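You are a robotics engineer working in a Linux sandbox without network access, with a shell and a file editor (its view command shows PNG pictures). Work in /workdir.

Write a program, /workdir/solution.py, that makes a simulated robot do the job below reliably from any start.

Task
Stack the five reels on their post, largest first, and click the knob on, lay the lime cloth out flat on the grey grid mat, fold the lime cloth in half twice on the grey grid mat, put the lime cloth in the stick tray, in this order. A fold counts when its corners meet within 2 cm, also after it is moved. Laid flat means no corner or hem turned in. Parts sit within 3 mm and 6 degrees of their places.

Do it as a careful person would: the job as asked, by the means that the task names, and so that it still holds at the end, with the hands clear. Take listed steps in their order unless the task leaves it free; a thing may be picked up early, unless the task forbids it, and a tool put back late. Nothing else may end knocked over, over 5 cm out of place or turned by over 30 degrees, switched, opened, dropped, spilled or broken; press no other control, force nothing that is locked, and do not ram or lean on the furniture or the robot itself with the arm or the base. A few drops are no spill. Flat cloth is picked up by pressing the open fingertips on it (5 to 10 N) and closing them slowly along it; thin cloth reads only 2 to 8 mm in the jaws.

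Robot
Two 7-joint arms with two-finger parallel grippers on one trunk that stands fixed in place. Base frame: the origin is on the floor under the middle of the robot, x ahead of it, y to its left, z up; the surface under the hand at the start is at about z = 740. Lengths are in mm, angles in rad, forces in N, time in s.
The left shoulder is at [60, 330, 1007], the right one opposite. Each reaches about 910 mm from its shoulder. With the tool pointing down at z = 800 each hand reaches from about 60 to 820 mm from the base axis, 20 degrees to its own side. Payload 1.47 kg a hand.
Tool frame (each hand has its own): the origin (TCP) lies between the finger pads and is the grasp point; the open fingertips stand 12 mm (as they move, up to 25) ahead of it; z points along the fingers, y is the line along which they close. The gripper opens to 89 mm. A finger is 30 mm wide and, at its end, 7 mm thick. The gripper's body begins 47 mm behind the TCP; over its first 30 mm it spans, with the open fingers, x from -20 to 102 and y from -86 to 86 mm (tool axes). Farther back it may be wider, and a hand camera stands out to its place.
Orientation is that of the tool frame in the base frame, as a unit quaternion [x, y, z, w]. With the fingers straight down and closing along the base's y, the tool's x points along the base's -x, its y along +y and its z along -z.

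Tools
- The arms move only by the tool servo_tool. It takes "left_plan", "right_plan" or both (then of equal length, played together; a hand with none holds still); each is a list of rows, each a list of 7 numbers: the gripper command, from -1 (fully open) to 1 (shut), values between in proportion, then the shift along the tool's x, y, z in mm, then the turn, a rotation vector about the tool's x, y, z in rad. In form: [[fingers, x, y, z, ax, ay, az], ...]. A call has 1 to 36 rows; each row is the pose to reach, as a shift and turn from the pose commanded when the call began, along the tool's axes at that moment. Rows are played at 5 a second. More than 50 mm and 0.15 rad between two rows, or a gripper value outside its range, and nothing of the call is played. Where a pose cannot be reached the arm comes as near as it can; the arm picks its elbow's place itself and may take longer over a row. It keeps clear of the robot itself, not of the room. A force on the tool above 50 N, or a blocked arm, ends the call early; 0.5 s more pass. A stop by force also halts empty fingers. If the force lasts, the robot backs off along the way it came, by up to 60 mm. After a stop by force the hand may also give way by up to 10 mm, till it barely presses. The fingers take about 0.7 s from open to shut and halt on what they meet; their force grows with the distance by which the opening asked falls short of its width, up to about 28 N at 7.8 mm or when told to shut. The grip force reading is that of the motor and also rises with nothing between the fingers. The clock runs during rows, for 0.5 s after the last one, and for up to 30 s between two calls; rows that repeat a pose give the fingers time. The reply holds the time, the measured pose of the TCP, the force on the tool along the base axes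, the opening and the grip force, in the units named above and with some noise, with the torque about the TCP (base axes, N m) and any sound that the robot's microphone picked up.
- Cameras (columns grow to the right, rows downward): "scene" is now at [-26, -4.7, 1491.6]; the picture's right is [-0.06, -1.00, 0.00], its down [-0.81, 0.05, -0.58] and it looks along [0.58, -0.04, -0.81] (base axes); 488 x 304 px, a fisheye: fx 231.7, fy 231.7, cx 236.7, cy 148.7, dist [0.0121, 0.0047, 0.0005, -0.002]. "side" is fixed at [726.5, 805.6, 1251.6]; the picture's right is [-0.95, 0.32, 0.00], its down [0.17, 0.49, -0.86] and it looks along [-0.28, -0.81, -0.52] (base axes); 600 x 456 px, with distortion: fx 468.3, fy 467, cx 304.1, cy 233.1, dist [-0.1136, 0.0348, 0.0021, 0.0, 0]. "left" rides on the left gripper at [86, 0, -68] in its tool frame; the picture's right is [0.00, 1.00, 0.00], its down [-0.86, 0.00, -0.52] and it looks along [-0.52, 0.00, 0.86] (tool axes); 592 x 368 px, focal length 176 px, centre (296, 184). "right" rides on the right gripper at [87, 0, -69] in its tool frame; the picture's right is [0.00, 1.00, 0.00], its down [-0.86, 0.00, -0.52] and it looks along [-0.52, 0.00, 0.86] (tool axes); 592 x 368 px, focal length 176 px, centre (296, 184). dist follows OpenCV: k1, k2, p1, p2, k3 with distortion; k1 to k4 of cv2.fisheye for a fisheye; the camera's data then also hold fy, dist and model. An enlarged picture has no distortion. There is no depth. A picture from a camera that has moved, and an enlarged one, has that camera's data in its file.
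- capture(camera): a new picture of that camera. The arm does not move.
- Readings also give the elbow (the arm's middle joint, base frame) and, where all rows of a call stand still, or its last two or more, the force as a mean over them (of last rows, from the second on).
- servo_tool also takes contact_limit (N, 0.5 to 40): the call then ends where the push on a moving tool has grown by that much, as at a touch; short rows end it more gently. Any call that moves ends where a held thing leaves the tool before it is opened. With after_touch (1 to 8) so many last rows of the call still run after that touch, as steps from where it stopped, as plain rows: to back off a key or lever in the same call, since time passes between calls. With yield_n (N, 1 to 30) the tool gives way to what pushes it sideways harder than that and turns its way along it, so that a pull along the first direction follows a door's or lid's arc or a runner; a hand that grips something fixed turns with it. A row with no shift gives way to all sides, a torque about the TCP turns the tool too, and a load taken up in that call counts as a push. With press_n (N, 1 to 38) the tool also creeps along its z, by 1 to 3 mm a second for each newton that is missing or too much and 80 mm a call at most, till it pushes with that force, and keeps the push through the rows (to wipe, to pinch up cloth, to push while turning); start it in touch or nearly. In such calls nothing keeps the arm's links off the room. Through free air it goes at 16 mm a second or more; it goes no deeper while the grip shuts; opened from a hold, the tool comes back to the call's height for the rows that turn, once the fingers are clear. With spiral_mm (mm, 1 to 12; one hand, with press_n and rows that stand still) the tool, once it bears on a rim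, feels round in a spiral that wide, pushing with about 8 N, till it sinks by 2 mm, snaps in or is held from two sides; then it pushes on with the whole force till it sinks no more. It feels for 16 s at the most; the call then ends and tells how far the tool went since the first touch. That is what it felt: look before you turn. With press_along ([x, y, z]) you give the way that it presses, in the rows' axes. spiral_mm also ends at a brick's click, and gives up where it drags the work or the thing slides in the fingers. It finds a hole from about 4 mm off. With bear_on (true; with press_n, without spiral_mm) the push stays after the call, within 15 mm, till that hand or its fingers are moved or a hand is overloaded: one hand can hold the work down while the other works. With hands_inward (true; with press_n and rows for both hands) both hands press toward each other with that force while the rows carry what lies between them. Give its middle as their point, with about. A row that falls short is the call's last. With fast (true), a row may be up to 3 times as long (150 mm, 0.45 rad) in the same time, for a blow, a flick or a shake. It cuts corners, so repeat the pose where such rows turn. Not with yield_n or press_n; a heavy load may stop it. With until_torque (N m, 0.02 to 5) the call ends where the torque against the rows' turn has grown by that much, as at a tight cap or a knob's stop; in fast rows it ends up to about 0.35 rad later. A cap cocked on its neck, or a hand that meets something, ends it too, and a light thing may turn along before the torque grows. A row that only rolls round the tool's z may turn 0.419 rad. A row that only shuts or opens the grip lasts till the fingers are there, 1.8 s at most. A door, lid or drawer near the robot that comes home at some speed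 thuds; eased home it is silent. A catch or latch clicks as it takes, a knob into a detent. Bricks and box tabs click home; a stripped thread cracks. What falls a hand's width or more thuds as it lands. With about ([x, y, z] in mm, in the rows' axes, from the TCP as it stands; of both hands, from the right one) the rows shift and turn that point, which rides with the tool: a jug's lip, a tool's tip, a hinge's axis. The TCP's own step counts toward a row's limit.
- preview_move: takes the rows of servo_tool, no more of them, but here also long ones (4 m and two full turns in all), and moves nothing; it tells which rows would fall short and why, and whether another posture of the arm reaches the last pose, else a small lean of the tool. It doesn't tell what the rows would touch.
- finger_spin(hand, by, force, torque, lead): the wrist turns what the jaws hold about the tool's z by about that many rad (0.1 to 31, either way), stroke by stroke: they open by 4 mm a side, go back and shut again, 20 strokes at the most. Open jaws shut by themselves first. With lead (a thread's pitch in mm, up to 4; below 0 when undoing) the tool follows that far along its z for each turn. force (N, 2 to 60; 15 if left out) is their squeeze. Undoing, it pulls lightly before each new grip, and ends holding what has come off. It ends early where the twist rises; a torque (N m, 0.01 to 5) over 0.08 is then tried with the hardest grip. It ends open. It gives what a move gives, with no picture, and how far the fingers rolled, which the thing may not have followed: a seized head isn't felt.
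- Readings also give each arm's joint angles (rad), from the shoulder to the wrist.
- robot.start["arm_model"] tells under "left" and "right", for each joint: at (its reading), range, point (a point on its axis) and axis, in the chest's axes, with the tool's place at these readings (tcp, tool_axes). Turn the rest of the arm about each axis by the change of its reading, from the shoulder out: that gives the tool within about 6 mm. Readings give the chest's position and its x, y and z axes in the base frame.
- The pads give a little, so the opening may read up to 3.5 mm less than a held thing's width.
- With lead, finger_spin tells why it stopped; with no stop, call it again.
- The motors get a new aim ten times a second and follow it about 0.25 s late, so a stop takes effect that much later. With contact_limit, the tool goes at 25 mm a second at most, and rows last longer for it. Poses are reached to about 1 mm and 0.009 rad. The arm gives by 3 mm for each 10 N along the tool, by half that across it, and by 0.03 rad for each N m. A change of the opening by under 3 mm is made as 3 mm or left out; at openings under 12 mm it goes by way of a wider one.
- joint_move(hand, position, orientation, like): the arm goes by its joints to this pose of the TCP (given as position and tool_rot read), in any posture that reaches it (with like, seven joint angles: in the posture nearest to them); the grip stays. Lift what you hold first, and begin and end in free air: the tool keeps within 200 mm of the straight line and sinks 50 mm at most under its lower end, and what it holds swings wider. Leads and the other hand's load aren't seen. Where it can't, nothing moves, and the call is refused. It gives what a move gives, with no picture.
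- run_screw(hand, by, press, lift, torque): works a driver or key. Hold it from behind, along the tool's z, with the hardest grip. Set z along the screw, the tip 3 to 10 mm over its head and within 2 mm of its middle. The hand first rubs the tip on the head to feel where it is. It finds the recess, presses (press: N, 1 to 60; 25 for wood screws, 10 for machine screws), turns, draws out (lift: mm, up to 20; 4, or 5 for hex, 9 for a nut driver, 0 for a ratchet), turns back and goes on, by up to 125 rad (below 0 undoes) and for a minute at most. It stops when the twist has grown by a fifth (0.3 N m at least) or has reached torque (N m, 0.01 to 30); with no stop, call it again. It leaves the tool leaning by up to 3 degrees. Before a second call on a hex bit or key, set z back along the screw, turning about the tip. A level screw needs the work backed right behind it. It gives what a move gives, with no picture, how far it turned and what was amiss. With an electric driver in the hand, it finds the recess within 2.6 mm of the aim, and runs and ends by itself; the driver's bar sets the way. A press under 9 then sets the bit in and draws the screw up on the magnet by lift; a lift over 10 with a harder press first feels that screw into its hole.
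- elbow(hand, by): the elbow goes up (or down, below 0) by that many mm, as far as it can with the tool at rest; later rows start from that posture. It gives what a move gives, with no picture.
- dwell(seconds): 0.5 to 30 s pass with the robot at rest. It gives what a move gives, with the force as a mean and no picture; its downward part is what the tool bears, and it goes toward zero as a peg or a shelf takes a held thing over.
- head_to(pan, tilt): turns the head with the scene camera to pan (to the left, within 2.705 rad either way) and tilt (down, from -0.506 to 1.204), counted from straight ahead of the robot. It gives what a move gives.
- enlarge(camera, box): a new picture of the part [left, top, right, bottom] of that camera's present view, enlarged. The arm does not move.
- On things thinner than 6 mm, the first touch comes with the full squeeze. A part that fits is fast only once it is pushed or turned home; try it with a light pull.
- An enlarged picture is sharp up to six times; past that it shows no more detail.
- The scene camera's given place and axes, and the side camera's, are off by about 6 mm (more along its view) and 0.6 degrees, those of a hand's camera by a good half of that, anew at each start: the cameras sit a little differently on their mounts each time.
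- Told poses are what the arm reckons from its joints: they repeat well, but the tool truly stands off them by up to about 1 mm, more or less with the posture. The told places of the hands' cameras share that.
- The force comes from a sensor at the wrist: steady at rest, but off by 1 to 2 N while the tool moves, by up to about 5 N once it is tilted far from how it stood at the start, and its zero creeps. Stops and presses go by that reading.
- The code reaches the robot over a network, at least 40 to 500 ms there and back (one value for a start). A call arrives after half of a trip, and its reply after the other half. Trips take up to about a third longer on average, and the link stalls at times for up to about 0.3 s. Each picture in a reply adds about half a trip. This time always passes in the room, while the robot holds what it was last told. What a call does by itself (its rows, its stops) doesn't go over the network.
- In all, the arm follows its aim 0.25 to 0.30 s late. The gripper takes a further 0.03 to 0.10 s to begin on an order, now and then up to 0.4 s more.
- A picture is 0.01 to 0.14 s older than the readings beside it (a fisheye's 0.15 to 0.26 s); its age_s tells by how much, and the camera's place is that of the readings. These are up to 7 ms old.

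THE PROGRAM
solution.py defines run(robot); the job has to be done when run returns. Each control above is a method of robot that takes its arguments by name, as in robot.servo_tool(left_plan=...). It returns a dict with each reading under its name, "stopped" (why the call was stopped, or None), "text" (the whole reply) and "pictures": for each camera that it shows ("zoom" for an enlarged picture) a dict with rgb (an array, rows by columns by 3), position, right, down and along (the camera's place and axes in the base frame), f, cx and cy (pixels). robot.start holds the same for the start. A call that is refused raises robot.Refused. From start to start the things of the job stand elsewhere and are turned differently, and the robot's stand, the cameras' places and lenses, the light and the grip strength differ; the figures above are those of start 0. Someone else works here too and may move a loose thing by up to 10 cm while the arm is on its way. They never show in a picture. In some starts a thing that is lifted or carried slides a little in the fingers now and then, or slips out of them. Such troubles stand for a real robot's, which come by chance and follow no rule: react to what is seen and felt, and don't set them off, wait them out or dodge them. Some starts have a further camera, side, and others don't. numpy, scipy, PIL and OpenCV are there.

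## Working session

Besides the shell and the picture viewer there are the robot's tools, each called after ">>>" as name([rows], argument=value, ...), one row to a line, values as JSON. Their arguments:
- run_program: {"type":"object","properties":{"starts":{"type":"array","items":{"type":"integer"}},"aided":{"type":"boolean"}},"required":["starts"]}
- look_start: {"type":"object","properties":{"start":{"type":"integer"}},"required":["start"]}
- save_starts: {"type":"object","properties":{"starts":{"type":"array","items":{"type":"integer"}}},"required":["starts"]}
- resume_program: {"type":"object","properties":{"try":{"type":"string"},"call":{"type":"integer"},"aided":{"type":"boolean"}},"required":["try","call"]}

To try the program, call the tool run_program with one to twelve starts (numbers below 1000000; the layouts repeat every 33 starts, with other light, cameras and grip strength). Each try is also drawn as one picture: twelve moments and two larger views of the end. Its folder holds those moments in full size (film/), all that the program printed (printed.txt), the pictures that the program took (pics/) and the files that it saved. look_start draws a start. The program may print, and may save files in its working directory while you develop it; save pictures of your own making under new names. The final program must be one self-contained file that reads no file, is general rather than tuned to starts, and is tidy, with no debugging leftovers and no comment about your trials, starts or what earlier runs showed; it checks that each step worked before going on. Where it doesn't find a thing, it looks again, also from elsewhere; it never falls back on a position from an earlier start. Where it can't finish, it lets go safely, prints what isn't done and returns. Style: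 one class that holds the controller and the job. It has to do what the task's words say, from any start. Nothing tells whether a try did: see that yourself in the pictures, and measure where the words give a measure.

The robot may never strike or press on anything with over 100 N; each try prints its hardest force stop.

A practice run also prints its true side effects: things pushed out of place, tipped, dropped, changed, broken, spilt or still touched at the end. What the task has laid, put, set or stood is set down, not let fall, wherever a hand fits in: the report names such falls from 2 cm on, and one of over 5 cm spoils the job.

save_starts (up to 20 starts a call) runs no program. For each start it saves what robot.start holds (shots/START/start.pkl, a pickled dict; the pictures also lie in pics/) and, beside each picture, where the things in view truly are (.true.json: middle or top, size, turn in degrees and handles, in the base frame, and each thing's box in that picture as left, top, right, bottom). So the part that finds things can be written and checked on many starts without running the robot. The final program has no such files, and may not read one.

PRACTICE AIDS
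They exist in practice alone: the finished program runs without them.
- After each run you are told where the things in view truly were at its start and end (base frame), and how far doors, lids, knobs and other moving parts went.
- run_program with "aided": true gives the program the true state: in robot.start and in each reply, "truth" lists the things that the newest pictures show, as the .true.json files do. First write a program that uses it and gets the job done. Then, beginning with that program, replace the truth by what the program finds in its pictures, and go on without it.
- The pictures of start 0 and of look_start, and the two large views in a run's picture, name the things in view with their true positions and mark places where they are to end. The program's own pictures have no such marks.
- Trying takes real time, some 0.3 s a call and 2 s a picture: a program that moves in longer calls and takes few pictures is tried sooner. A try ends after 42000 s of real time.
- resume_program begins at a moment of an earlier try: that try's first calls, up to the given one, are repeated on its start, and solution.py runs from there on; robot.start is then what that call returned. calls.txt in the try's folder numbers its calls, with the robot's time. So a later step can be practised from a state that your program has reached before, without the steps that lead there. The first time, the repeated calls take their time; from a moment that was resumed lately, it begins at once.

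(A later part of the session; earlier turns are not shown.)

```bash
cd /workdir; cat dev/cloth.py dev/flat.py dev/main.py dev/see.py
```

```text
    # ---- cloth

    def margin(self, hand, point, axes, width=0.):
        """How much farther the arm could stretch with its fingertips at the point."""
        return ARM_REACH - stretch(hand, point - axes[:, 2] * finger_length(width), axes)

    def tilted(self, hand, point, axes, width=0., least=0.):
        """The axes, leant toward the shoulder as far as the arm's length asks for."""
        hinge = np.cross(unit(at(point - SHOULDER[hand], 0)), Z)
        leant = [turn(hinge, angle) @ axes for angle in rad(np.arange(least, 51, 2))]
        return next((option for option in leant if self.margin(hand, point, option, width) > 5), leant[-1])

    def room(self, routes, width):
        """The least that is left of reach and of distance to things along these routes."""
        cylinders = self.obstacles()
        return min(min(self.margin(hand, *pose, width), self.clearance(*pose, width, cylinders) - 8)
                   for hand, route in routes.items() for pose in route)

    def room_around(self, centre, half):
        """How far the things on the table stay from a rectangle with these half sides."""
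        cylinders = self.obstacles()
        return ((np.abs(cylinders[:, :2] - centre[:2]) - half).max(1) - cylinders[:, 2]).min()

    def hover(self, holds, width):
        """Brings each hand, opened to the width, over its (point, axes) on the cloth."""
        for hand in sorted(holds, key=self.parked.__contains__):
            self.fly(hand, at(holds[hand][0], MAT + 45), holds[hand][1])
        self.grip(dict.fromkeys(holds, width))

    def press(self, holds, width, force):
        """Presses the fingertips of each hand on the cloth at its (point, axes)."""
        self.move({hand: [(at(point, MAT + 5 + np.abs(axes[2, :2]) @ [15, width / 2 + 7]), axes)]
                   for hand, (point, axes) in holds.items()})
        self.grip(dict.fromkeys(holds, width), 4, press_n=force)

    def let_go(self, width, *hands):
        self.grip(dict.fromkeys(hands, width))
        self.move({hand: [(self.tip(hand) - 60 * self.axes(hand)[:, 2], self.axes(hand))] for hand in hands}, 15)

    def drag(self, routes):
        """Presses the fingertips on the cloth and leads them along the routes."""
        holds = {hand: route[0] for hand, route in routes.items()}
        self.hover(holds, DRAG_WIDTH)
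        self.press(holds, DRAG_WIDTH, 3)
        self.move({hand: [(at(point, self.tip(hand)[2]), axes) for point, axes in route[1:]]
                   for hand, route in routes.items()}, 12, press_n=3)
        self.let_go(DRAG_WIDTH, *routes)

    def shift(self, centre, goal, angle):
        """Moves and turns the open cloth with both hands far apart, so that it stays smooth."""
        options, shares = [], np.linspace(0, 1, 2 + int(abs(angle) / .15))
        for left, right in product(rad(np.arange(60, 181, 20)), rad(np.arange(-150, -29, 20))):
            across, routes = along(left) - along(right), {}
            for hand, side, sign in zip(HANDS, (left, right), (1, -1)):
                points = [at(centre + share * (goal - centre) + 110 * along(side + share * angle), MAT) for share in shares]
                routes[hand] = [(point, self.tilted(hand, point, frame(heading(sign * across) + share * angle), DRAG_WIDTH))
                                for point, share in zip(points, shares)]
            poses = [(hand, *pose) for hand, route in routes.items() for pose in route]
            if norm(across) > 1.2 and all(abs(self.roll(*pose)) < 2.6 for pose in poses):
                tilt = max(np.arccos(-axes[2, 2]) for _, _, axes in poses)
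                options.append((10 * min(self.room(routes, DRAG_WIDTH), 5) + 110 * norm(across) - 100 * tilt
                                + 10 * unit(across)[1], routes))
        self.drag(max(options, key=lambda option: option[0])[1])

    def roll(self, hand, point, axes):
        return wrap(np.arctan2(axes[0, 1], -axes[1, 1]) - heading(point - WRIST * axes[:, 2] - SHOULDER[hand]))

    def lies_still(self, outline):
        """Whether the hands' cameras see the flat cloth nowhere beyond this outline."""
        seen = outline_of(*top_view([self.look(hand, outline.centre, 260) for hand in HANDS], outline.centre, 280))
        ways = circle(1, 8)[1].T
        self.note('say', 'still', seen and ((seen.edge @ ways).max(0) - (outline.edge @ ways).max(0)).round().astype(int))
        return seen is not None and ((seen.edge @ ways).max(0) - (outline.edge @ ways).max(0)).max() < 12

    def pinch(self, holds):
        """Gathers a ridge of flat cloth with each hand at its (point, axes); tells whether all of them got one."""
        self.press(holds, PINCH_WIDTH, 7)
        openings = (*np.linspace(PINCH_WIDTH, 14, 5)[1:], 0, 0)
        self.play({hand: [(self.tcp(hand), self.axes(hand), opening) for opening in openings] for hand in holds}, press_n=7)
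        self.grip(dict.fromkeys(holds, 0))
        return all(self.width(hand) > 1 for hand in holds)

    def plan_folds(self, outline):
        """The holds at the middles of the side hems, the routes of the first fold and that of the second."""
        near_left, near_right, far_right, far_left = corners_of(outline, X)
        ahead = unit(far_left + far_right - near_left - near_right)
        left = np.cross(Z, ahead)
        points = {'left': rim_of(outline, (near_left + far_left) / 2 + 1.5 * ahead, left) - 23 * left,
                  'right': rim_of(outline, (near_right + far_right) / 2 - ahead, -left) + 26 * left}
        grips = {'left': frame(heading(left)), 'right': frame(heading(-left))}
        pitch = next(angle for angle in rad(np.arange(0, 60, 2))
                     if self.margin('left', points['left'], turn(ahead, -angle) @ grips['left'], PINCH_WIDTH) > 5)
        grips['left'] = turn(ahead, -pitch) @ grips['left']
        slack = max(CLOTH_SIDE - 50 - norm(points['left'] - points['right']), 0) * left / 2
        taut = {'left': points['left'] + slack, 'right': points['right'] - slack}
        steps = [(None, 60, 0), (None, 126, 12), (None, 161, 25), (206, 158, 25), (186, 144, 25), (126, 121, 25),
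                 (86, 86, 25), (30, 28, 20), (0, 8, 18)]
        options = []
        for back, aside, last_lean in product(range(45, 156, 22), (26, 6, -14, -30), (25, 5)):
            end = ((self.mat - outline.centre) @ ahead - back) * ahead + ((self.mat - outline.centre) @ left + aside) * left
            routes = {hand: [(at(point if run is None else point + end + run * ahead, MAT + height),
                              turn(left, -rad(lean)) @ grips[hand]) for run, height, lean in steps]
                      for hand, point in taut.items()}
            start, finish = routes['left'][-1][0], routes['right'][-1][0] + 7 * left
            swing, tilt = [], 0
            for angle in np.linspace(0, np.pi, 13)[1:]:
                radial = np.cos(angle) * left + np.sin(angle) * ahead
                point = (start + finish) / 2 + np.cos(angle) * (start - finish) / 2 + 105 * np.sin(angle) * ahead
                point[2] = MAT + np.interp(angle, [0, .6, 1.2, 2.2, 2.9, np.pi], [8, 44, 55, 55, 30, 19])
                lean = np.interp(angle, [0, .5, 1, np.pi], [-18, 0, 15, last_lean])
                axes = turn(radial, rad(lean)) @ frame(heading(radial), -pitch * max(0, 1 - angle))
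                swing.append((point, self.tilted('left', point, axes, least=np.interp(angle, [.8, 2], [0, 25]))))
                tilt = max(tilt, np.arccos(min(1, axes[:, 2] @ swing[-1][1][:, 2])))
            room = min(self.room(routes, 18), self.room({'left': swing}, 18),
                       self.room_around(outline.centre + end + 90 * ahead, (100, CLOTH_SIDE / 2)))
            options.append((10 * min(room, 4) - 100 * tilt - .05 * back + .05 * aside + .5 * last_lean, routes, swing))
        _, routes, swing = max(options, key=lambda option: option[0])
        return {hand: (points[hand], grips[hand]) for hand in HANDS}, routes, swing

    def fold(self, outline):
        """Lays the hanging halves down toward the robot, then swings the fold's left end over the hems onto its right end."""
        holds, routes, swing = self.plan_folds(outline)
        self.hover(holds, PINCH_WIDTH)
        if self.lies_still(outline) and self.pinch(holds) and not self.move(routes, 12):
            self.let_go(18, 'right')
            self.park('right')
            self.note('F1')
            self.move({'left': swing}, 12)
            self.let_go(18, 'left')
        else:
            self.withdraw()
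        return swing[-1][0] + 50 * Y + 65 * X

    def to_tray(self, outline):
        """Takes the middle of the second fold and draws the pack over the rim into the tray."""
        hand, (tray, yaw) = 'left', self.tray
        corners, entry, tray = corners_of(outline, Y), along(yaw + np.pi / 2), tray + 20 * along(yaw)
        outward = np.cross(unit(corners[3] - corners[2]), Z)
        edge = rim_of(outline, corners[2:].mean(0) + 25 * np.cross(outward, Z), outward)

        def leaning(way, lean, pitch):
            return turn(np.cross(Z, way), rad(lean)) @ frame(heading(way) - np.pi / 2, rad(pitch))

        def least_pitch(point, way, lean, width):
            return next((pitch for pitch in range(0, 36, 3) if self.margin(hand, point, leaning(way, lean, pitch), width) > 10), 36)
        lean, depth = 30, 21
        width = (depth + 9) / np.cos(rad(lean))
        pitch = least_pitch(edge, outward, lean, width)
        axes = leaning(outward, lean, pitch)
        across, low = axes[:, 1] * np.sign(axes[:, 1] @ outward), .5 + 7 * np.sin(rad(lean)) + 15 * np.sin(rad(pitch))

        def pose(opening):
            gap = max(opening, 4)
            point = at(edge - depth * outward + gap * np.cos(rad(lean)) * outward, MAT + low) - across * gap / 2
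            return point - axes[:, 2] * finger_length(opening), axes, opening
        self.use(hand)
        point = pose(width)[0] + axes[:, 2] * finger_length(width)
        self.fly(hand, point + 50 * Z, axes)
        self.grip({hand: width})
        self.go(hand, point, axes, 15)
        self.play({hand: [pose(opening) for opening in (width, *np.linspace(width, 14, int((width - 10) / 3.5))[1:], 7, 0, 0)]})
        tip, before, high = self.tip(hand), at(tray, MAT) - (TRAY_SIDE / 2 + 35) * entry, 40
        way = unit(at(before - 25 * entry - tip, 0))
        stops = [(tip + 15 * outward, 14, outward, 30), (tip + 40 * way, 14, way, 30), (before - 35 * entry, 20, way, 30)]
        stops += [(tray + run * entry, height, entry, lean) for run, height, lean in
                  ((-150, high, 35), (-60, high, 35), (0, high - 10, 35), (35, 28, 30), (58, 14, 30))]
        route = [(at(point, MAT + height), leaning(way, lean, least_pitch(at(point, MAT + height), way, lean, 0)))
                 for point, height, way, lean in stops]
        self.move({hand: route[:3]}, 12)
        self.move({hand: route[3:]}, 12)
        self.let_go(22, hand)

    def spread(self, outline, goal):
        """Presses on two opposite corners of the rumpled cloth and draws them out to where they belong."""
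        tips, ways = tips_of(outline)
        quarters, routes = np.arange(4) * np.pi / 2, {}
        first = heading(sum(turn(Z, -quarter) @ (tip - tips.mean(0)) for tip, quarter in zip(tips, quarters)))
        angles = first + quarters - wrap(4 * first - np.pi) / 5
        pair = min((0, 2), (1, 3), key=lambda pair: norm(tips[pair[0]] - tips[pair[1]]))
        for hand, side, k in zip(HANDS, (1, -1), sorted(pair, key=lambda k: -tips[k][1])):
            start, end = tips[k] - 32 * ways[k], goal + (CLOTH_SIDE / np.sqrt(2) - 34) * along(angles[k])
            swivel = np.clip(wrap(angles[k] - heading(ways[k])), -.6, .6)
            points = [(at(start + share * (end - start), MAT), (share - .5) * swivel) for share in (0, .5, 1)]
            options = [[(point, self.tilted(hand, point, frame(azimuth + angle), DRAG_WIDTH)) for point, angle in points]
                       for azimuth in side * rad([70, 45, 95, 20])]
            routes[hand] = max(options, key=lambda route: min(self.room({hand: route}, DRAG_WIDTH), 3))
        self.drag(routes)

    # ---- the job

    def lay_out(self):
        """Spreads the cloth and squares it to the mat."""
        self.notice(self.survey(), *WORKPLACE)
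        goal = max((self.mat + vec(x, y, 0) for x in range(-15, 31, 9) for y in range(18, -31, -6)),
                   key=lambda spot: 3 * min(self.room_around(spot, CLOTH_SIDE / 2), 8) - norm(spot - self.mat - vec(-15, 18, 0)))
        for attempt in range(12):
            self.cloth = self.view_cloth(self.cloth.centre if self.cloth else self.mat)
            self.note('cloth', self.cloth)
            if not fills_square(self.cloth, CLOTH_SIDE, 11 + 1.5 * attempt) or bluntness(self.cloth) > 7:
                self.spread(self.cloth, goal)
            elif norm(self.cloth.centre - goal) > 12 or abs(yaw_of(self.cloth)) > rad(4):
                self.shift(self.cloth.centre, goal, -yaw_of(self.cloth))
            else:
                return
        raise RuntimeError('the cloth does not come to lie flat')

    def fold_twice(self):
        for _ in range(3):
            self.cloth = self.view_cloth(self.fold(self.cloth), 150)
            self.note('pack', self.cloth)
            if fills_square(self.cloth, CLOTH_SIDE / 2, 22) and self.cloth.area < 158 ** 2:
                return
            self.lay_out()
        raise RuntimeError('the corners do not meet')

    def put_away(self):
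        for _ in range(3):
            self.view_tray()
            self.to_tray(self.cloth)
            tray, yaw = self.tray
            self.cloth = outline_of(*top_view([self.view_from_above('left', tray, 220)], at(tray, MAT + 6), 260))
            self.note('stowed', self.cloth)
            if self.cloth and np.abs((self.cloth.edge - tray) @ turn(Z, yaw))[:, :2].max() < TRAY_SIDE / 2:
                return
            self.cloth = self.view_cloth(self.cloth.centre if self.cloth else self.mat, 150)
        raise RuntimeError('the cloth does not go into the tray')

    def withdraw(self):
        """Sets down whatever the hands still hold and takes them clear."""
        for hand in HANDS:
            if self.opening[hand] == 0:
                if self.carried:
                    self.fly(hand, self.carried[0] + 40 * Z, self.carried[1])
                self.go(hand, at(self.tip(hand), TABLE), step=5, contact_limit=4)
                self.let_go(min(self.width(hand) + SPARE, OPEN), hand)
        self.park(*HANDS)

    def run(self):
        steps = [('find the things', self.take_stock),
                 *(('put the %s on the post' % part.name, partial(self.stack, part)) for part in self.loose),
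                 ('click the knob home', self.click), ('lay the cloth out flat', self.lay_out),
                 ('fold it twice', self.fold_twice), ('put it in the tray', self.put_away)]
        try:
            while steps:
                steps[0][1]()
                del steps[0]
        except Exception as why:
            self.note('error')
            print('Stopped: %s. Not done: %s.' % (why, ', '.join(name for name, _ in steps)))
        try:
            self.withdraw()
        except (RuntimeError, self.robot.Refused) as why:
            print('The hands could not be parked: %s.' % why)


def run(robot):
    Job(robot).run()

    def calibrate(self, hand):
        """Finds how the hand's camera really sits, from views of the mat's grid as the wrist rolls."""
        self.use(hand)
        self.grip({hand: OPEN})
        spot = self.mat + vec(-140, 140 if hand == 'left' else -140, 0)
        outward, views = heading(spot - SHOULDER[hand]), []
        for height, roll, aside in ((135, -1.4, 0), (135, 0, -60), (135, 0, 60), (135, 1.4, 0), (260, 1.4, -50), (260, -1.4, 50)):
            axes = frame(outward + roll)
            point = self.within_reach(hand, at(spot, MAT + height) + aside * along(outward + np.pi / 2), axes)
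            (self.go if views else self.fly)(hand, point, axes)
            views.append((self.look(hand, spot, 150), self.axes(hand)))
        self.mount[hand] += fit_mount(views, spot, self.mat)

    def view_from_above(self, hand, centre, radius):
        """A picture of the disc round the centre, taken by the hand's camera from over it."""
        self.use(hand)
        outward = heading(centre - SHOULDER[hand])
        self.fly(hand, at(centre, MAT + 1.75 * radius - 105) - 55 * along(outward), frame(outward, rad(15)))
        return self.look(hand, at(centre, MAT), radius)

    def notice(self, pictures, centre, half):
        """Takes down where the pictures show the post and the loose parts; returns the names of those that they show."""
        colours, places = top_view(pictures, at(centre, BASE_TOP - 1), half)

        def distance(point):
            return np.linalg.norm((places - point)[..., :2], axis=2)
        free, seen = np.ones(places.shape[:2], bool), set()
        for thing in (self.post, *self.loose):
            near = free & (thing.place is None or distance(thing.place) < 130)
            if near.any():
                score = thing.likeness(colours)
                for name, place in self.mistaken:
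                    near &= (name != thing.name) | (distance(place) > 25)
                self.note('score', thing, score * near, places)
                if (score * near).max() > .6:
                    thing.place = at(places.reshape(-1, 3)[(score * near).argmax()], TABLE)
                    seen.add(thing.name)
            if thing.name in seen or thing is self.post and thing.place is not None:
                for height in np.linspace(0, thing.height, 4):
                    free &= distance(onto_plane(pictures[0]['position'], thing.place + height * Z, BASE_TOP)) > thing.radius + 5
        return seen

    def survey(self):
        """Pictures of the whole table from the head."""
        self.park(*HANDS)
        self.turn_head(-.15, .9)
        return [self.look('scene', vec(x, y, TABLE), 260) for x in (420, 790) for y in (-520, -130, 260)]

    def search(self, thing):
        """Looks for a thing all over the table, from the head and then from the hands."""
        thing.place = None
        if thing.name in self.notice(self.survey(), *WORKPLACE):
            return
        for y, x in product((-500, -150, 200), (380, 700)):
            picture = self.view_from_above('right' if y < 0 else 'left', vec(x, y, TABLE), 260)
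            if thing.name in self.notice([picture], vec(x, y, TABLE), 280):
                return
        if not self.mistaken:
            raise RuntimeError('the %s is not to be seen' % thing.name)
        self.mistaken.clear()
        self.search(thing)

    def take_stock(self):
        """Finds the things of the job and calibrates the hands' cameras."""
        self.note_hand_cameras()
        pictures, (centre, half) = self.survey(), WORKPLACE
        self.mat = find_mat(*top_view(pictures, at(centre, MAT), half))
        self.tray = find_tray(*top_view(pictures, at(centre, TRAY_RIM), half), 5)[1:]
        self.notice(pictures, centre, half)
        for hand in HANDS:
            self.calibrate(hand)
        self.mat = find_mat(*top_view([self.view_from_above('right', self.mat, 240)], self.mat, 280))
        self.view_tray()
        if self.post.place is None:
            self.search(self.post)

    def view_tray(self):
        centre = self.tray[0]
        score, *tray = find_tray(*top_view([self.view_from_above('left', centre, 220)], centre, 260), 3)
        self.note('tray', score, *tray)
        if score < .4:
            score, *tray = find_tray(*top_view(self.survey(), at(WORKPLACE[0], TRAY_RIM), WORKPLACE[1]), 5)
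        if score < .33:
            raise RuntimeError('the tray is not to be seen')
        self.tray = tray

    def view_cloth(self, centre, radius=230):
        """The cloth's outline, seen by the right hand's camera from straight above."""
        self.grip({'right': OPEN})
        for _ in range(4):
            picture = self.view_from_above('right', centre, radius)
            outline = outline_of(*top_view([picture], at(centre, MAT + 1), radius + 40))
            if outline and outline.whole:
                return outline
            outline = outline or outline_of(*top_view(self.survey(), *WORKPLACE))
            if outline:
                centre, radius = outline.centre, max(radius + 30, 230)
        raise RuntimeError('the cloth is not to be seen as a whole')
```

```bash
cd /workdir; cat dev/stack.py dev/aid.py dev/log.py dev/e43.py dev/e52.py dev/packs.py
```

```text
    # ---- reels and knob

    def level(self, point):
        return MAT + 1 if np.abs(point - self.mat)[:2].max() < MAT_SIDE / 2 else TABLE

    def grasp_pose(self, part, azimuth, tilt):
        """Where the open fingertips go so that, shut on the part, their lower corners stand just over the table."""
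        axes = frame(azimuth, tilt)
        growth = finger_length(2 * part.radius) - finger_length(2 * part.radius + SPARE)
        corners = at(part.place, self.level(part.place) + 2.5) - 7 * along(azimuth)
        return corners + 15 * axes[:, 0] - growth * axes[:, 2], axes

    def room_to_grasp(self, part, azimuth, tilt):
        tip, axes = self.grasp_pose(part, azimuth, tilt)
        cylinders = self.obstacles(part)
        return min(self.clearance(tip + height * Z, axes, 2 * part.radius + SPARE, cylinders) for height in (0, 35, 70))

    def plan_grasp(self, part):
        """The hand, azimuth and tilt with which the part can be picked up and put on the post or, if upset, turned over."""
        options = []
        for hand, tilt in product(HANDS, rad([30, 38, 46] if self.stacked and part.axis[2] >= 0 else [38, 46])):
            if part.axis[2] > 0 and self.plan_threading(hand, tilt, 20) is None:
                continue
            for azimuth in heading(part.axis) + rad(np.arange(0, 360, 15 if part.axis[2] else 180)):
                tip, axes = self.grasp_pose(part, azimuth, tilt)
                margin = self.margin(hand, tip, axes, 2 * part.radius)
                if margin > 10:
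                    aside = abs(wrap(azimuth - heading(tip - SHOULDER[hand])))
                    options.append((3 * min(self.room_to_grasp(part, azimuth, tilt), 12) - 6 * aside - 30 * tilt
                                    + .04 * min(margin, 120) - .1 * max(margin - 320, 0), hand, azimuth, tilt))
        for _, hand, azimuth, tilt in sorted(options, reverse=True):
            if self.posture(hand, *self.grasp_pose(part, azimuth, tilt)) is not None:
                return hand, azimuth, tilt
        raise RuntimeError('the %s is out of reach' % part.name)

    def plan_threading(self, hand, tilt, margin=0):
        """The azimuth from which the hand can lead a part down the rod, or None."""
        post, cylinders = self.post.place, self.obstacles(self.post)
        for azimuth in heading(post - SHOULDER[hand]) + rad([0, 20, -20, 40, -40, 60, -60, 80, -80, 100, -100]):
            axes, foot = frame(azimuth, tilt), at(post, BASE_TOP + 10)
            if self.clearance(foot, axes, 70, cylinders) > 5 and all(
                    self.margin(hand, point, axes) > margin and self.posture(hand, point, axes) is not None
                    for point in (foot, at(post, ROD_TOP + 30), at(post, TRAVEL) - 90 * along(azimuth))):
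                return azimuth
        return None

    def measure(self, hand, part, foot):
        """How surely the hand's camera sees the part standing near this foot point, and its foot as seen."""
        height, radius, weights = part.edge
        sizes = (1,) if part is self.knob else 1 + np.arange(-8, 6) / 100
        score, centre = find_circle(self.look(hand, foot + height * Z, 45), foot + height * Z, radius, 9, weights, sizes)
        return score, centre - height * Z

    def seat(self):
        """Where the next part's foot comes to rest."""
        return at(self.post.place, BASE_TOP + self.stacked * REEL_HEIGHT)

    def pick(self, part):
        """Looks at the part from close by and grasps it. Returns the hand, its tilt and the part's foot in the tool frame."""
        for _ in range(8):
            if part.place is None:
                self.search(part)
            hand, azimuth, tilt = self.plan_grasp(part)
            room, (tip, axes) = self.room_to_grasp(part, azimuth, tilt), self.grasp_pose(part, azimuth, tilt)
            self.use(hand)
            self.grip({hand: 2 * part.radius + SPARE})
            self.fly(hand, tip + 55 * Z, axes)
            noticed = part.name in self.notice([self.look(hand, part.place, 130)], part.place, 150)
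            moved = norm(self.grasp_pose(part, azimuth, tilt)[0] - tip)
            if moved > 30 or self.room_to_grasp(part, azimuth, tilt) < min(room, 5) - 1:
                continue
            planned = part.axis
            if part is self.knob:
                middle = at(part.place, self.level(part.place) + KNOB_HEIGHT / 2)
                score, centre, part.axis = find_knob(self.look(hand, middle, 45), middle)
            else:
                score, centre = self.measure(hand, part, at(part.place, self.level(part.place)))
            self.note('part', part, score, centre, hand, azimuth, tilt, room)
            if score < (.3 if noticed else .45):
                self.mistaken.append((part.name, part.place))
                part.place = None
                continue
            part.place = at(centre, self.level(centre))
            if part.axis[2] != planned[2] or abs(part.axis @ planned) < .97:
                continue
            tip = self.grasp_pose(part, azimuth, tilt)[0]
            self.go(hand, tip + 30 * Z, axes)
            if not self.go(hand, tip, axes, 5, contact_limit=6) or self.tip(hand)[2] < tip[2] + 4:
                self.grip({hand: 0})
                if abs(self.width(hand) - 2 * part.radius + 1) < 3:
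                    self.carried = tip, axes
                    return hand, tilt, (part.place - self.tcp(hand)) @ self.axes(hand)
                self.grip({hand: 2 * part.radius + SPARE})
        raise RuntimeError('the %s could not be grasped' % part.name)

    def holds(self, hand, part):
        return abs(self.width(hand) - 2 * part.radius) < 6

    def thread(self, part, hand, tilt, foot):
        """Leads the held part down the rod to its seat; tells whether it got there."""
        seat = self.seat()[2]
        for aside in (0 * X, 0 * X, *circle(2.5, 6)[0]):
            azimuth = self.plan_threading(hand, tilt)
            if azimuth is None:
                raise RuntimeError('the post is out of reach')
            axes = frame(azimuth, tilt)

            def tip_for(point):
                return point - axes @ (foot - Z * finger_length(0))
            post = self.post.place
            camera = axes @ (self.hand_view[hand]['position'] - foot)
            view = tip_for(at(post - camera, ROD_TOP + 20)) - 65 * along(azimuth)
            (self.go if norm(self.tip(hand) - view) < 140 and norm(self.axes(hand) - axes) < .1 else self.fly)(hand, view, axes)
            if not self.holds(hand, part):
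                return False
            if 'post' not in self.notice([self.look(hand, post, 150)], post, 170):
                self.search(self.post)
                continue
            if norm(self.post.place - post) > 25:
                continue
            expected = self.tcp(hand) + self.axes(hand) @ foot
            score, centre = self.measure(hand, part, expected)
            self.note('held', part, score, centre, expected)
            if score > .5:
                foot = (centre - self.tcp(hand)) @ self.axes(hand)
            rod = at(self.post.place, ROD_TOP - 3)
            score, centre = find_rod(self.look(hand, rod, 30), rod)
            self.note('rod', score, centre, rod)
            aim = (centre if score > .25 else rod) + aside
            self.move({hand: [(tip_for(at(aim, ROD_TOP + gap)), axes) for gap in (18, 6)]})
            if not self.go(hand, tip_for(at(aim, ROD_TOP - 10)), axes, 2, contact_limit=5):
                self.go(hand, tip_for(at(aim, seat + 8)), axes, 5, contact_limit=12)
                self.go(hand, tip_for(at(aim, seat - 5)), axes, 2, contact_limit=5)
            gap = (self.tcp(hand) + self.axes(hand) @ foot)[2] - seat
            self.note('gap', gap)
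            if self.state['stopped'] and gap < 8:
                self.post.place = at(aim, TABLE)
                return self.holds(hand, part)
            self.go(hand, at(self.tip(hand), tip_for(at(aim, ROD_TOP + 20))[2]), axes, 10)
        return False

    def turn_over(self, hand):
        """Sets the held knob down on a free spot with the side that faced away from the hand underneath."""
        cylinders, options = self.obstacles(), []
        for x, y in product(range(340, 600, 30), range(-340, 341, 40)):
            spot = vec(x, self.mat[1] + y, TABLE)
            axes = [frame(heading(spot - SHOULDER[hand]), tilt) for tilt in rad([30, -28])]
            room = min(40, np.abs(spot - self.mat).max() - MAT_SIDE / 2 - 40,
                       *(self.clearance(spot + 12 * Z, option, 45, cylinders) for option in axes))
            options.append((room - .05 * abs(self.margin(hand, spot, axes[1]) - 120), spot, axes))
        for _, spot, axes in sorted(options, key=lambda option: -option[0]):
            if all(self.posture(hand, spot + height * Z, option) is not None for height in (10, 70) for option in axes):
                self.fly(hand, spot + 30 * Z, axes[1])
                self.go(hand, spot, axes[1], 2, contact_limit=3)
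                self.let_go(2 * KNOB_RADIUS + SPARE, hand)
                self.knob.place, self.knob.axis = spot, Z
                return
        raise RuntimeError('there is no room to turn the knob over')

    def click(self):
        """Presses shut fingertips on the knob, ever harder, until it is heard to snap."""
        top = self.seat() + KNOB_HEIGHT * Z
        grips = {hand: frame(heading(top - SHOULDER[hand])) for hand in HANDS}
        hand = max(HANDS, key=lambda hand: self.margin(hand, top, grips[hand]))
        axes = self.tilted(hand, top + 15 * Z, grips[hand])
        top = top + min(12, 300 * axes[2, 0]) * axes[:, 0]
        self.use(hand)
        self.fly(hand, top + 25 * Z, axes)
        self.grip({hand: 0})
        for force in (14, 27, 40, 40):
            if not self.snapped:
                self.go(hand, top + 8 * Z, axes, 10)
                self.go(hand, top - 20 * Z, axes, 1, contact_limit=force)
                self.note('press', force, hand)
        self.go(hand, top + 25 * Z, axes)
        self.grip({hand: OPEN})
        if not self.snapped:
            raise RuntimeError('the knob does not click')

    def stack(self, part):
        """Puts the part on the post and looks whether it sits there."""
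        for _ in range(12):
            hand, tilt, foot = self.pick(part)
            self.loose.remove(part)
            self.snapped = False
            if part.axis[2] <= 0:
                self.turn_over(hand)
            elif self.thread(part, hand, tilt, foot):
                self.grip({hand: 2 * part.radius + SPARE})
                self.carried = None
                self.go(hand, self.tip(hand) - 30 * unit(at(self.axes(hand)[:, 2], 0)) + 12 * Z)
                score, centre = self.measure(hand, part, self.seat())
                self.note('seated', (score, centre), self.seat())
                if score > .3 and norm((centre - self.seat())[:2]) < 7:
                    self.stacked += part is not self.knob
                    return
                part.place = None
            elif self.holds(hand, part):
                self.withdraw()
            else:
                self.note('lost', part)
                part.place = None
            self.carried = None
            self.loose.append(part)
        raise RuntimeError('the %s does not go on the post' % part.name)
import pickle, time, json
from PIL import Image
np.set_printoptions(precision=1, suppress=True, linewidth=200)
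class Dev(Job):
    T = {}; shots = []; n = 0; calls = 0
    def __init__(self, robot):
        super().__init__(robot); self.t0 = time.time()
        if self.model is None: self.model = pickle.load(open('/workdir/shots/0/start.pkl', 'rb'))['arm_model']
        for t in robot.start.get('truth', []): self.T[t['name'] + ('_top' if 'top' in t else '')] = t
        for h in HANDS:
            if robot.start[h + '_grip_width'] < 80: self.opening[h] = robot.start[h + '_grip_width'] if robot.start[h + '_grip_width'] > 10 else 0
    def call(self, name, **k):
        self.calls += 1; r = super().call(name, **k)
        for t in r.get('truth', []): self.T[t['name'] + ('_top' if 'top' in t else '')] = t
        if r.get('stopped') and 'changed by as much' not in r['stopped']: print('  stop:', name, r['stopped'][:80])
        if 'out of reach' in r['text']: print('  SHORT', name, [l for l in r['text'].split('\n') if 'out of reach' in l][0][:100])
        return r
    def keep(self, tag, cam, pic):
        self.shots.append(dict(tag=tag, cam=cam, pic=pic, T=dict(self.T), tcp=self.tcp(cam) if cam in HANDS else None, tool=self.axes(cam) if cam in HANDS else None))
        self.n += 1; Image.fromarray(pic['rgb']).save('v%02d_%s.png' % (self.n, tag.replace(' ', '_')))
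        pickle.dump(self.shots, open('shots.pkl', 'wb'))
    def side(self, P, size, tag):
        c = self.robot.start['pictures'].get('side')
        if c is None: return
        d = P - c['position']; x, y, z = d @ c['right'], d @ c['down'], d @ c['along']
        u, v, half = c['cx'] + c['f'] * x / z, c['cy'] + c['f'] * y / z, c['f'] * size / 2 / norm(d)
        z = self.call('enlarge', camera='side', box=[int(max(u - half, 0)), int(max(v - half * .7, 0)), int(min(u + half, 600)), int(min(v + half * .7, 456))])['pictures']['zoom']
        self.n += 1; Image.fromarray(z['rgb']).save('v%02d_%s.png' % (self.n, tag))
    def C(self, msg=None, fresh=True):
        if fresh: self.call('capture', camera='side' if 'side' in self.robot.start['pictures'] else 'scene')
        t = self.T['lime cloth']; C = np.array(t['own_corners'])
        if msg: print(msg, C.astype(int).tolist(), 'gap %.0f' % max(norm(p - q) for p in C for q in C), 'top', t['top_z'], t['lies_open'])
        return C
    def aided_scene(self):
        self.note_hand_cameras(); self.park(*HANDS); self.turn_head(-.15, .9); T = self.T
        self.post.place = at(T['ribbon post']['centre'], TABLE); self.mat = vec(*T['grey grid mat_top']['top']); self.tray = (vec(*T['stick tray_top']['top']), rad((T['stick tray_top']['yaw'] + 45) % 90 - 45))
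        self.loose = []; self.stacked = 5
    def layout(self):
        best = []
        for s in range(33):
            e = []
            for cam in ('scene', 'side', 'left', 'right'):
                try: T = json.load(open(f'/workdir/shots/{s}/pics/000_{cam}.true.json'))['things']
                except OSError: continue
                e += [norm(np.subtract(t['centre'], self.T[t['name']]['centre'])) for t in T if 'reel' in t['name'] and t['name'] in self.T]
            best.append((np.median(e), s))
        return min(best)[1]
    def st(self, msg): print(msg, *['%s %.1f/%.0f' % (h[0], self.width(h), self.state[h + '_grip_force']) for h in HANDS])

TN = lambda n: {'knob': 'post knob', 'post': 'ribbon post'}.get(n, n.replace(' reel', ' satin reel'))
def harness(robot, verbose=False):
    j = Dev(robot); line = []; aided = 'truth' in robot.start
    def true(n): return vec(*j.T[TN(n)]['centre']) if TN(n) in j.T else vec(0, 0, 0)
    def cloth(o):
        t = j.T.get('lime cloth')
        if not t or not aided: return ''
        C = np.array(t['own_corners']); g = max(norm(p - q) for p in C for q in C); return 'open %.2f top %d gap %.0f %s' % (t['lies_open'], t['top_z'], g, (C[[0, 3, 2]] - C[1])[:, :2].astype(int).tolist() if g < 90 else '')
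    def note(tag, *a):
        if tag == 'part': line.append('%s %s%.0f/%.0f r%.0f %.2f' % (a[0].name[:3], a[3][0], *np.degrees(a[4:6]), a[6], a[1]))
        if tag == 'held': line.append('held %.2f %s' % (a[1], a[2] - a[3]))
        if tag == 'rod': line.append('rod %.2f %s' % (a[0], (a[1] - a[2])[:2]))
        if tag == 'gap':
            line.append('gap %.1f' % a[0])
            if a[0] > 5: print(*line); line.clear()
        if tag == 'seated':
            if verbose or a[0][0] < .36 or len(line) > 4: print(*line, 'seat %.2f' % a[0][0], (a[0][1] - a[1])[:2])
            line.clear()
        if tag == 'press': print('p%d %s %.1f f%.0f' % (a[0], j.state.get('heard'), j.tip(a[1])[2], j.state[a[1] + '_ft_force'][2]), end='; ')
        if tag == 'refused': print('REFUSED', a[0], a[2].round())
        if tag == 'tray' and (a[0] < .5 or verbose): print('tray %.2f' % a[0], a[1][:2])
        if tag == 'lost': print(*line, 'LOST', a[0].name); line.clear()
        if tag in ('cloth', 'pack', 'stowed') and a[0]:
            o = a[0]; C = corners_of(o, along(yaw_of(o)))
            if tag == 'cloth' and o.area < 280 ** 2: print('c%.0f' % np.sqrt(o.area), end=' ')
            else: print(tag, '%.0f' % np.sqrt(o.area), np.linalg.norm(C - np.roll(C, 1, 0), axis=1).round().astype(int), 'yaw %.0f' % np.degrees(yaw_of(o)), (o.centre - (j.tray[0] if tag == 'stowed' else j.mat))[:2].round().astype(int), cloth(o))
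            j.n += 1; Image.fromarray(j.shots[-1]['pic']['rgb']).save('v%02d_%s.png' % (j.n, tag))
        if tag == 'F1' and aided:
            j.call('capture', camera='scene'); C = np.array(j.T['lime cloth']['own_corners']); C = C[np.argsort(-C[:, 1])]; print('F1', (C - j.mat)[:, :2].round().astype(int).tolist())
        if tag == 'say': print(*a, end='; ')
        if tag == 'error':
            import traceback, sys; print(*line, 'ERR', [(f.name, f.lineno) for f in traceback.extract_tb(sys.exc_info()[2])][1:6])
    j.note = note; look = j.look
    def spy(cam, p, r):
        pic = look(cam, p, r); j.shots.append(dict(tag=r, cam=cam, pic=pic, T=dict(j.T), at=p)); return pic
    pinch = j.pinch
    def pinch_spy(holds):
        r = pinch(holds)
        if not r: print('pinch failed')
        return r
    j.pinch = pinch_spy
    j.look = spy; lay = j.lay_out
    def lay_out():
        if not j.cloth: dump(j, 'lay')
        lay()
    j.lay_out = lay_out
    return j
KEYS = 'model chest opening mount parked mat tray cloth post reels knob loose stacked hand_view head_view T'.split()
def dump(j, name):
    d = {k: getattr(j, k) for k in KEYS}; d['state'] = {k: v for k, v in j.state.items() if k != 'pictures'}
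    pickle.dump(d, open(name + '.pkl', 'wb')); print(name, 'at call', j.calls)
def restore(j, run, name='lay'):
    d = pickle.load(open('/workdir/runs/%s/%s.pkl' % (run, name), 'rb'))
    for k in KEYS: setattr(j, k, d[k])

def which(robot):
    best = []
    for d in sorted(__import__('glob').glob('/workdir/runs/*/lay.pkl')):
        s = pickle.load(open(d, 'rb'))['state']
        best.append((abs(s['clock'] - robot.start['clock']) + norm(np.subtract(s['left_position'], robot.start['left_position'])) + norm(np.subtract(s['right_position'], robot.start['right_position'])), d.split('/')[-2]))
    return min(best)[1]


def run(robot):
    j = harness(robot); j.run(); pickle.dump(j.shots, open('shots.pkl', 'wb'))

def run(robot):
    j = harness(robot); restore(j, RUN); j.opening = dict(left=18, right=OPEN); j.parked = set()
    j.cloth = j.view_cloth(j.mat + vec(-30, -50, 0), 150); j.note('pack', j.cloth)
    move = j.move; n = []
    def spy(routes, *a, **k):
        if a == (12,) and not n: n.append(1); print('jaws', j.width('left'))
        r = move(routes, *a, **k)
        if a == (12,): j.call('capture', camera='scene'); C = np.array(j.T['lime cloth']['own_corners']); print('jaws', j.width('left'), (C[[0, 3, 2]] - C[1])[:, :2].astype(int).tolist())
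        return r
    j.move = spy; j.put_away()
import sys,glob,json; sys.path.insert(0,'/workdir/dev')
from lib import *
from PIL import Image
def load(f):
    d=json.load(open(f.replace('.png','.json'))); d['rgb']=np.array(Image.open(f).convert('RGB')); d['position']=np.array(d['position'],float); d['axes']=np.array([d['right'],d['down'],d['along']]).T; return d
def tile(f,z,half=105,sc=1.5,label=''):
    p=load(f); c=onto_plane(p['position'],p['position']+p['axes']@np.array([(p['rgb'].shape[1]/2-p['cx'])/p['f'],(p['rgb'].shape[0]/2-p['cy'])/p['f'],1]),z)
    o=outline_of(*top_view([p],c,300)); col,_=top_view([p],o.centre,half,sc)
    im=np.nan_to_num(col[::-1,::-1]); g=np.median(im[lime(im)],0)[1]
    im=np.ascontiguousarray(np.clip((im-g*.45)*(215/g/.55),0,255).astype(np.uint8)); cv2.putText(im,label,(2,14),0,.5,(255,0,0),2); return im,o
if __name__=='__main__':
    T=[]
    for d in sorted(glob.glob('/workdir/runs/%s_start*'%sys.argv[1])):
        fs=sorted(glob.glob(d+'/pics/*_zoom.png'),key=lambda f:int(f.split('/')[-1].split('_')[0]))
        T+=[tile(fs[-3],746,label=d[-3:])[0],tile(fs[-1],748)[0]]
    while len(T)%4: T.append(T[0]*0)
    R=[np.hstack(T[i:i+4]) for i in range(0,len(T),4)]
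    Image.fromarray(np.vstack(R[:3])).save('/workdir/pics/m.png')
    if R[3:]: Image.fromarray(np.vstack(R[3:])).save('/workdir/pics/m2.png')
```

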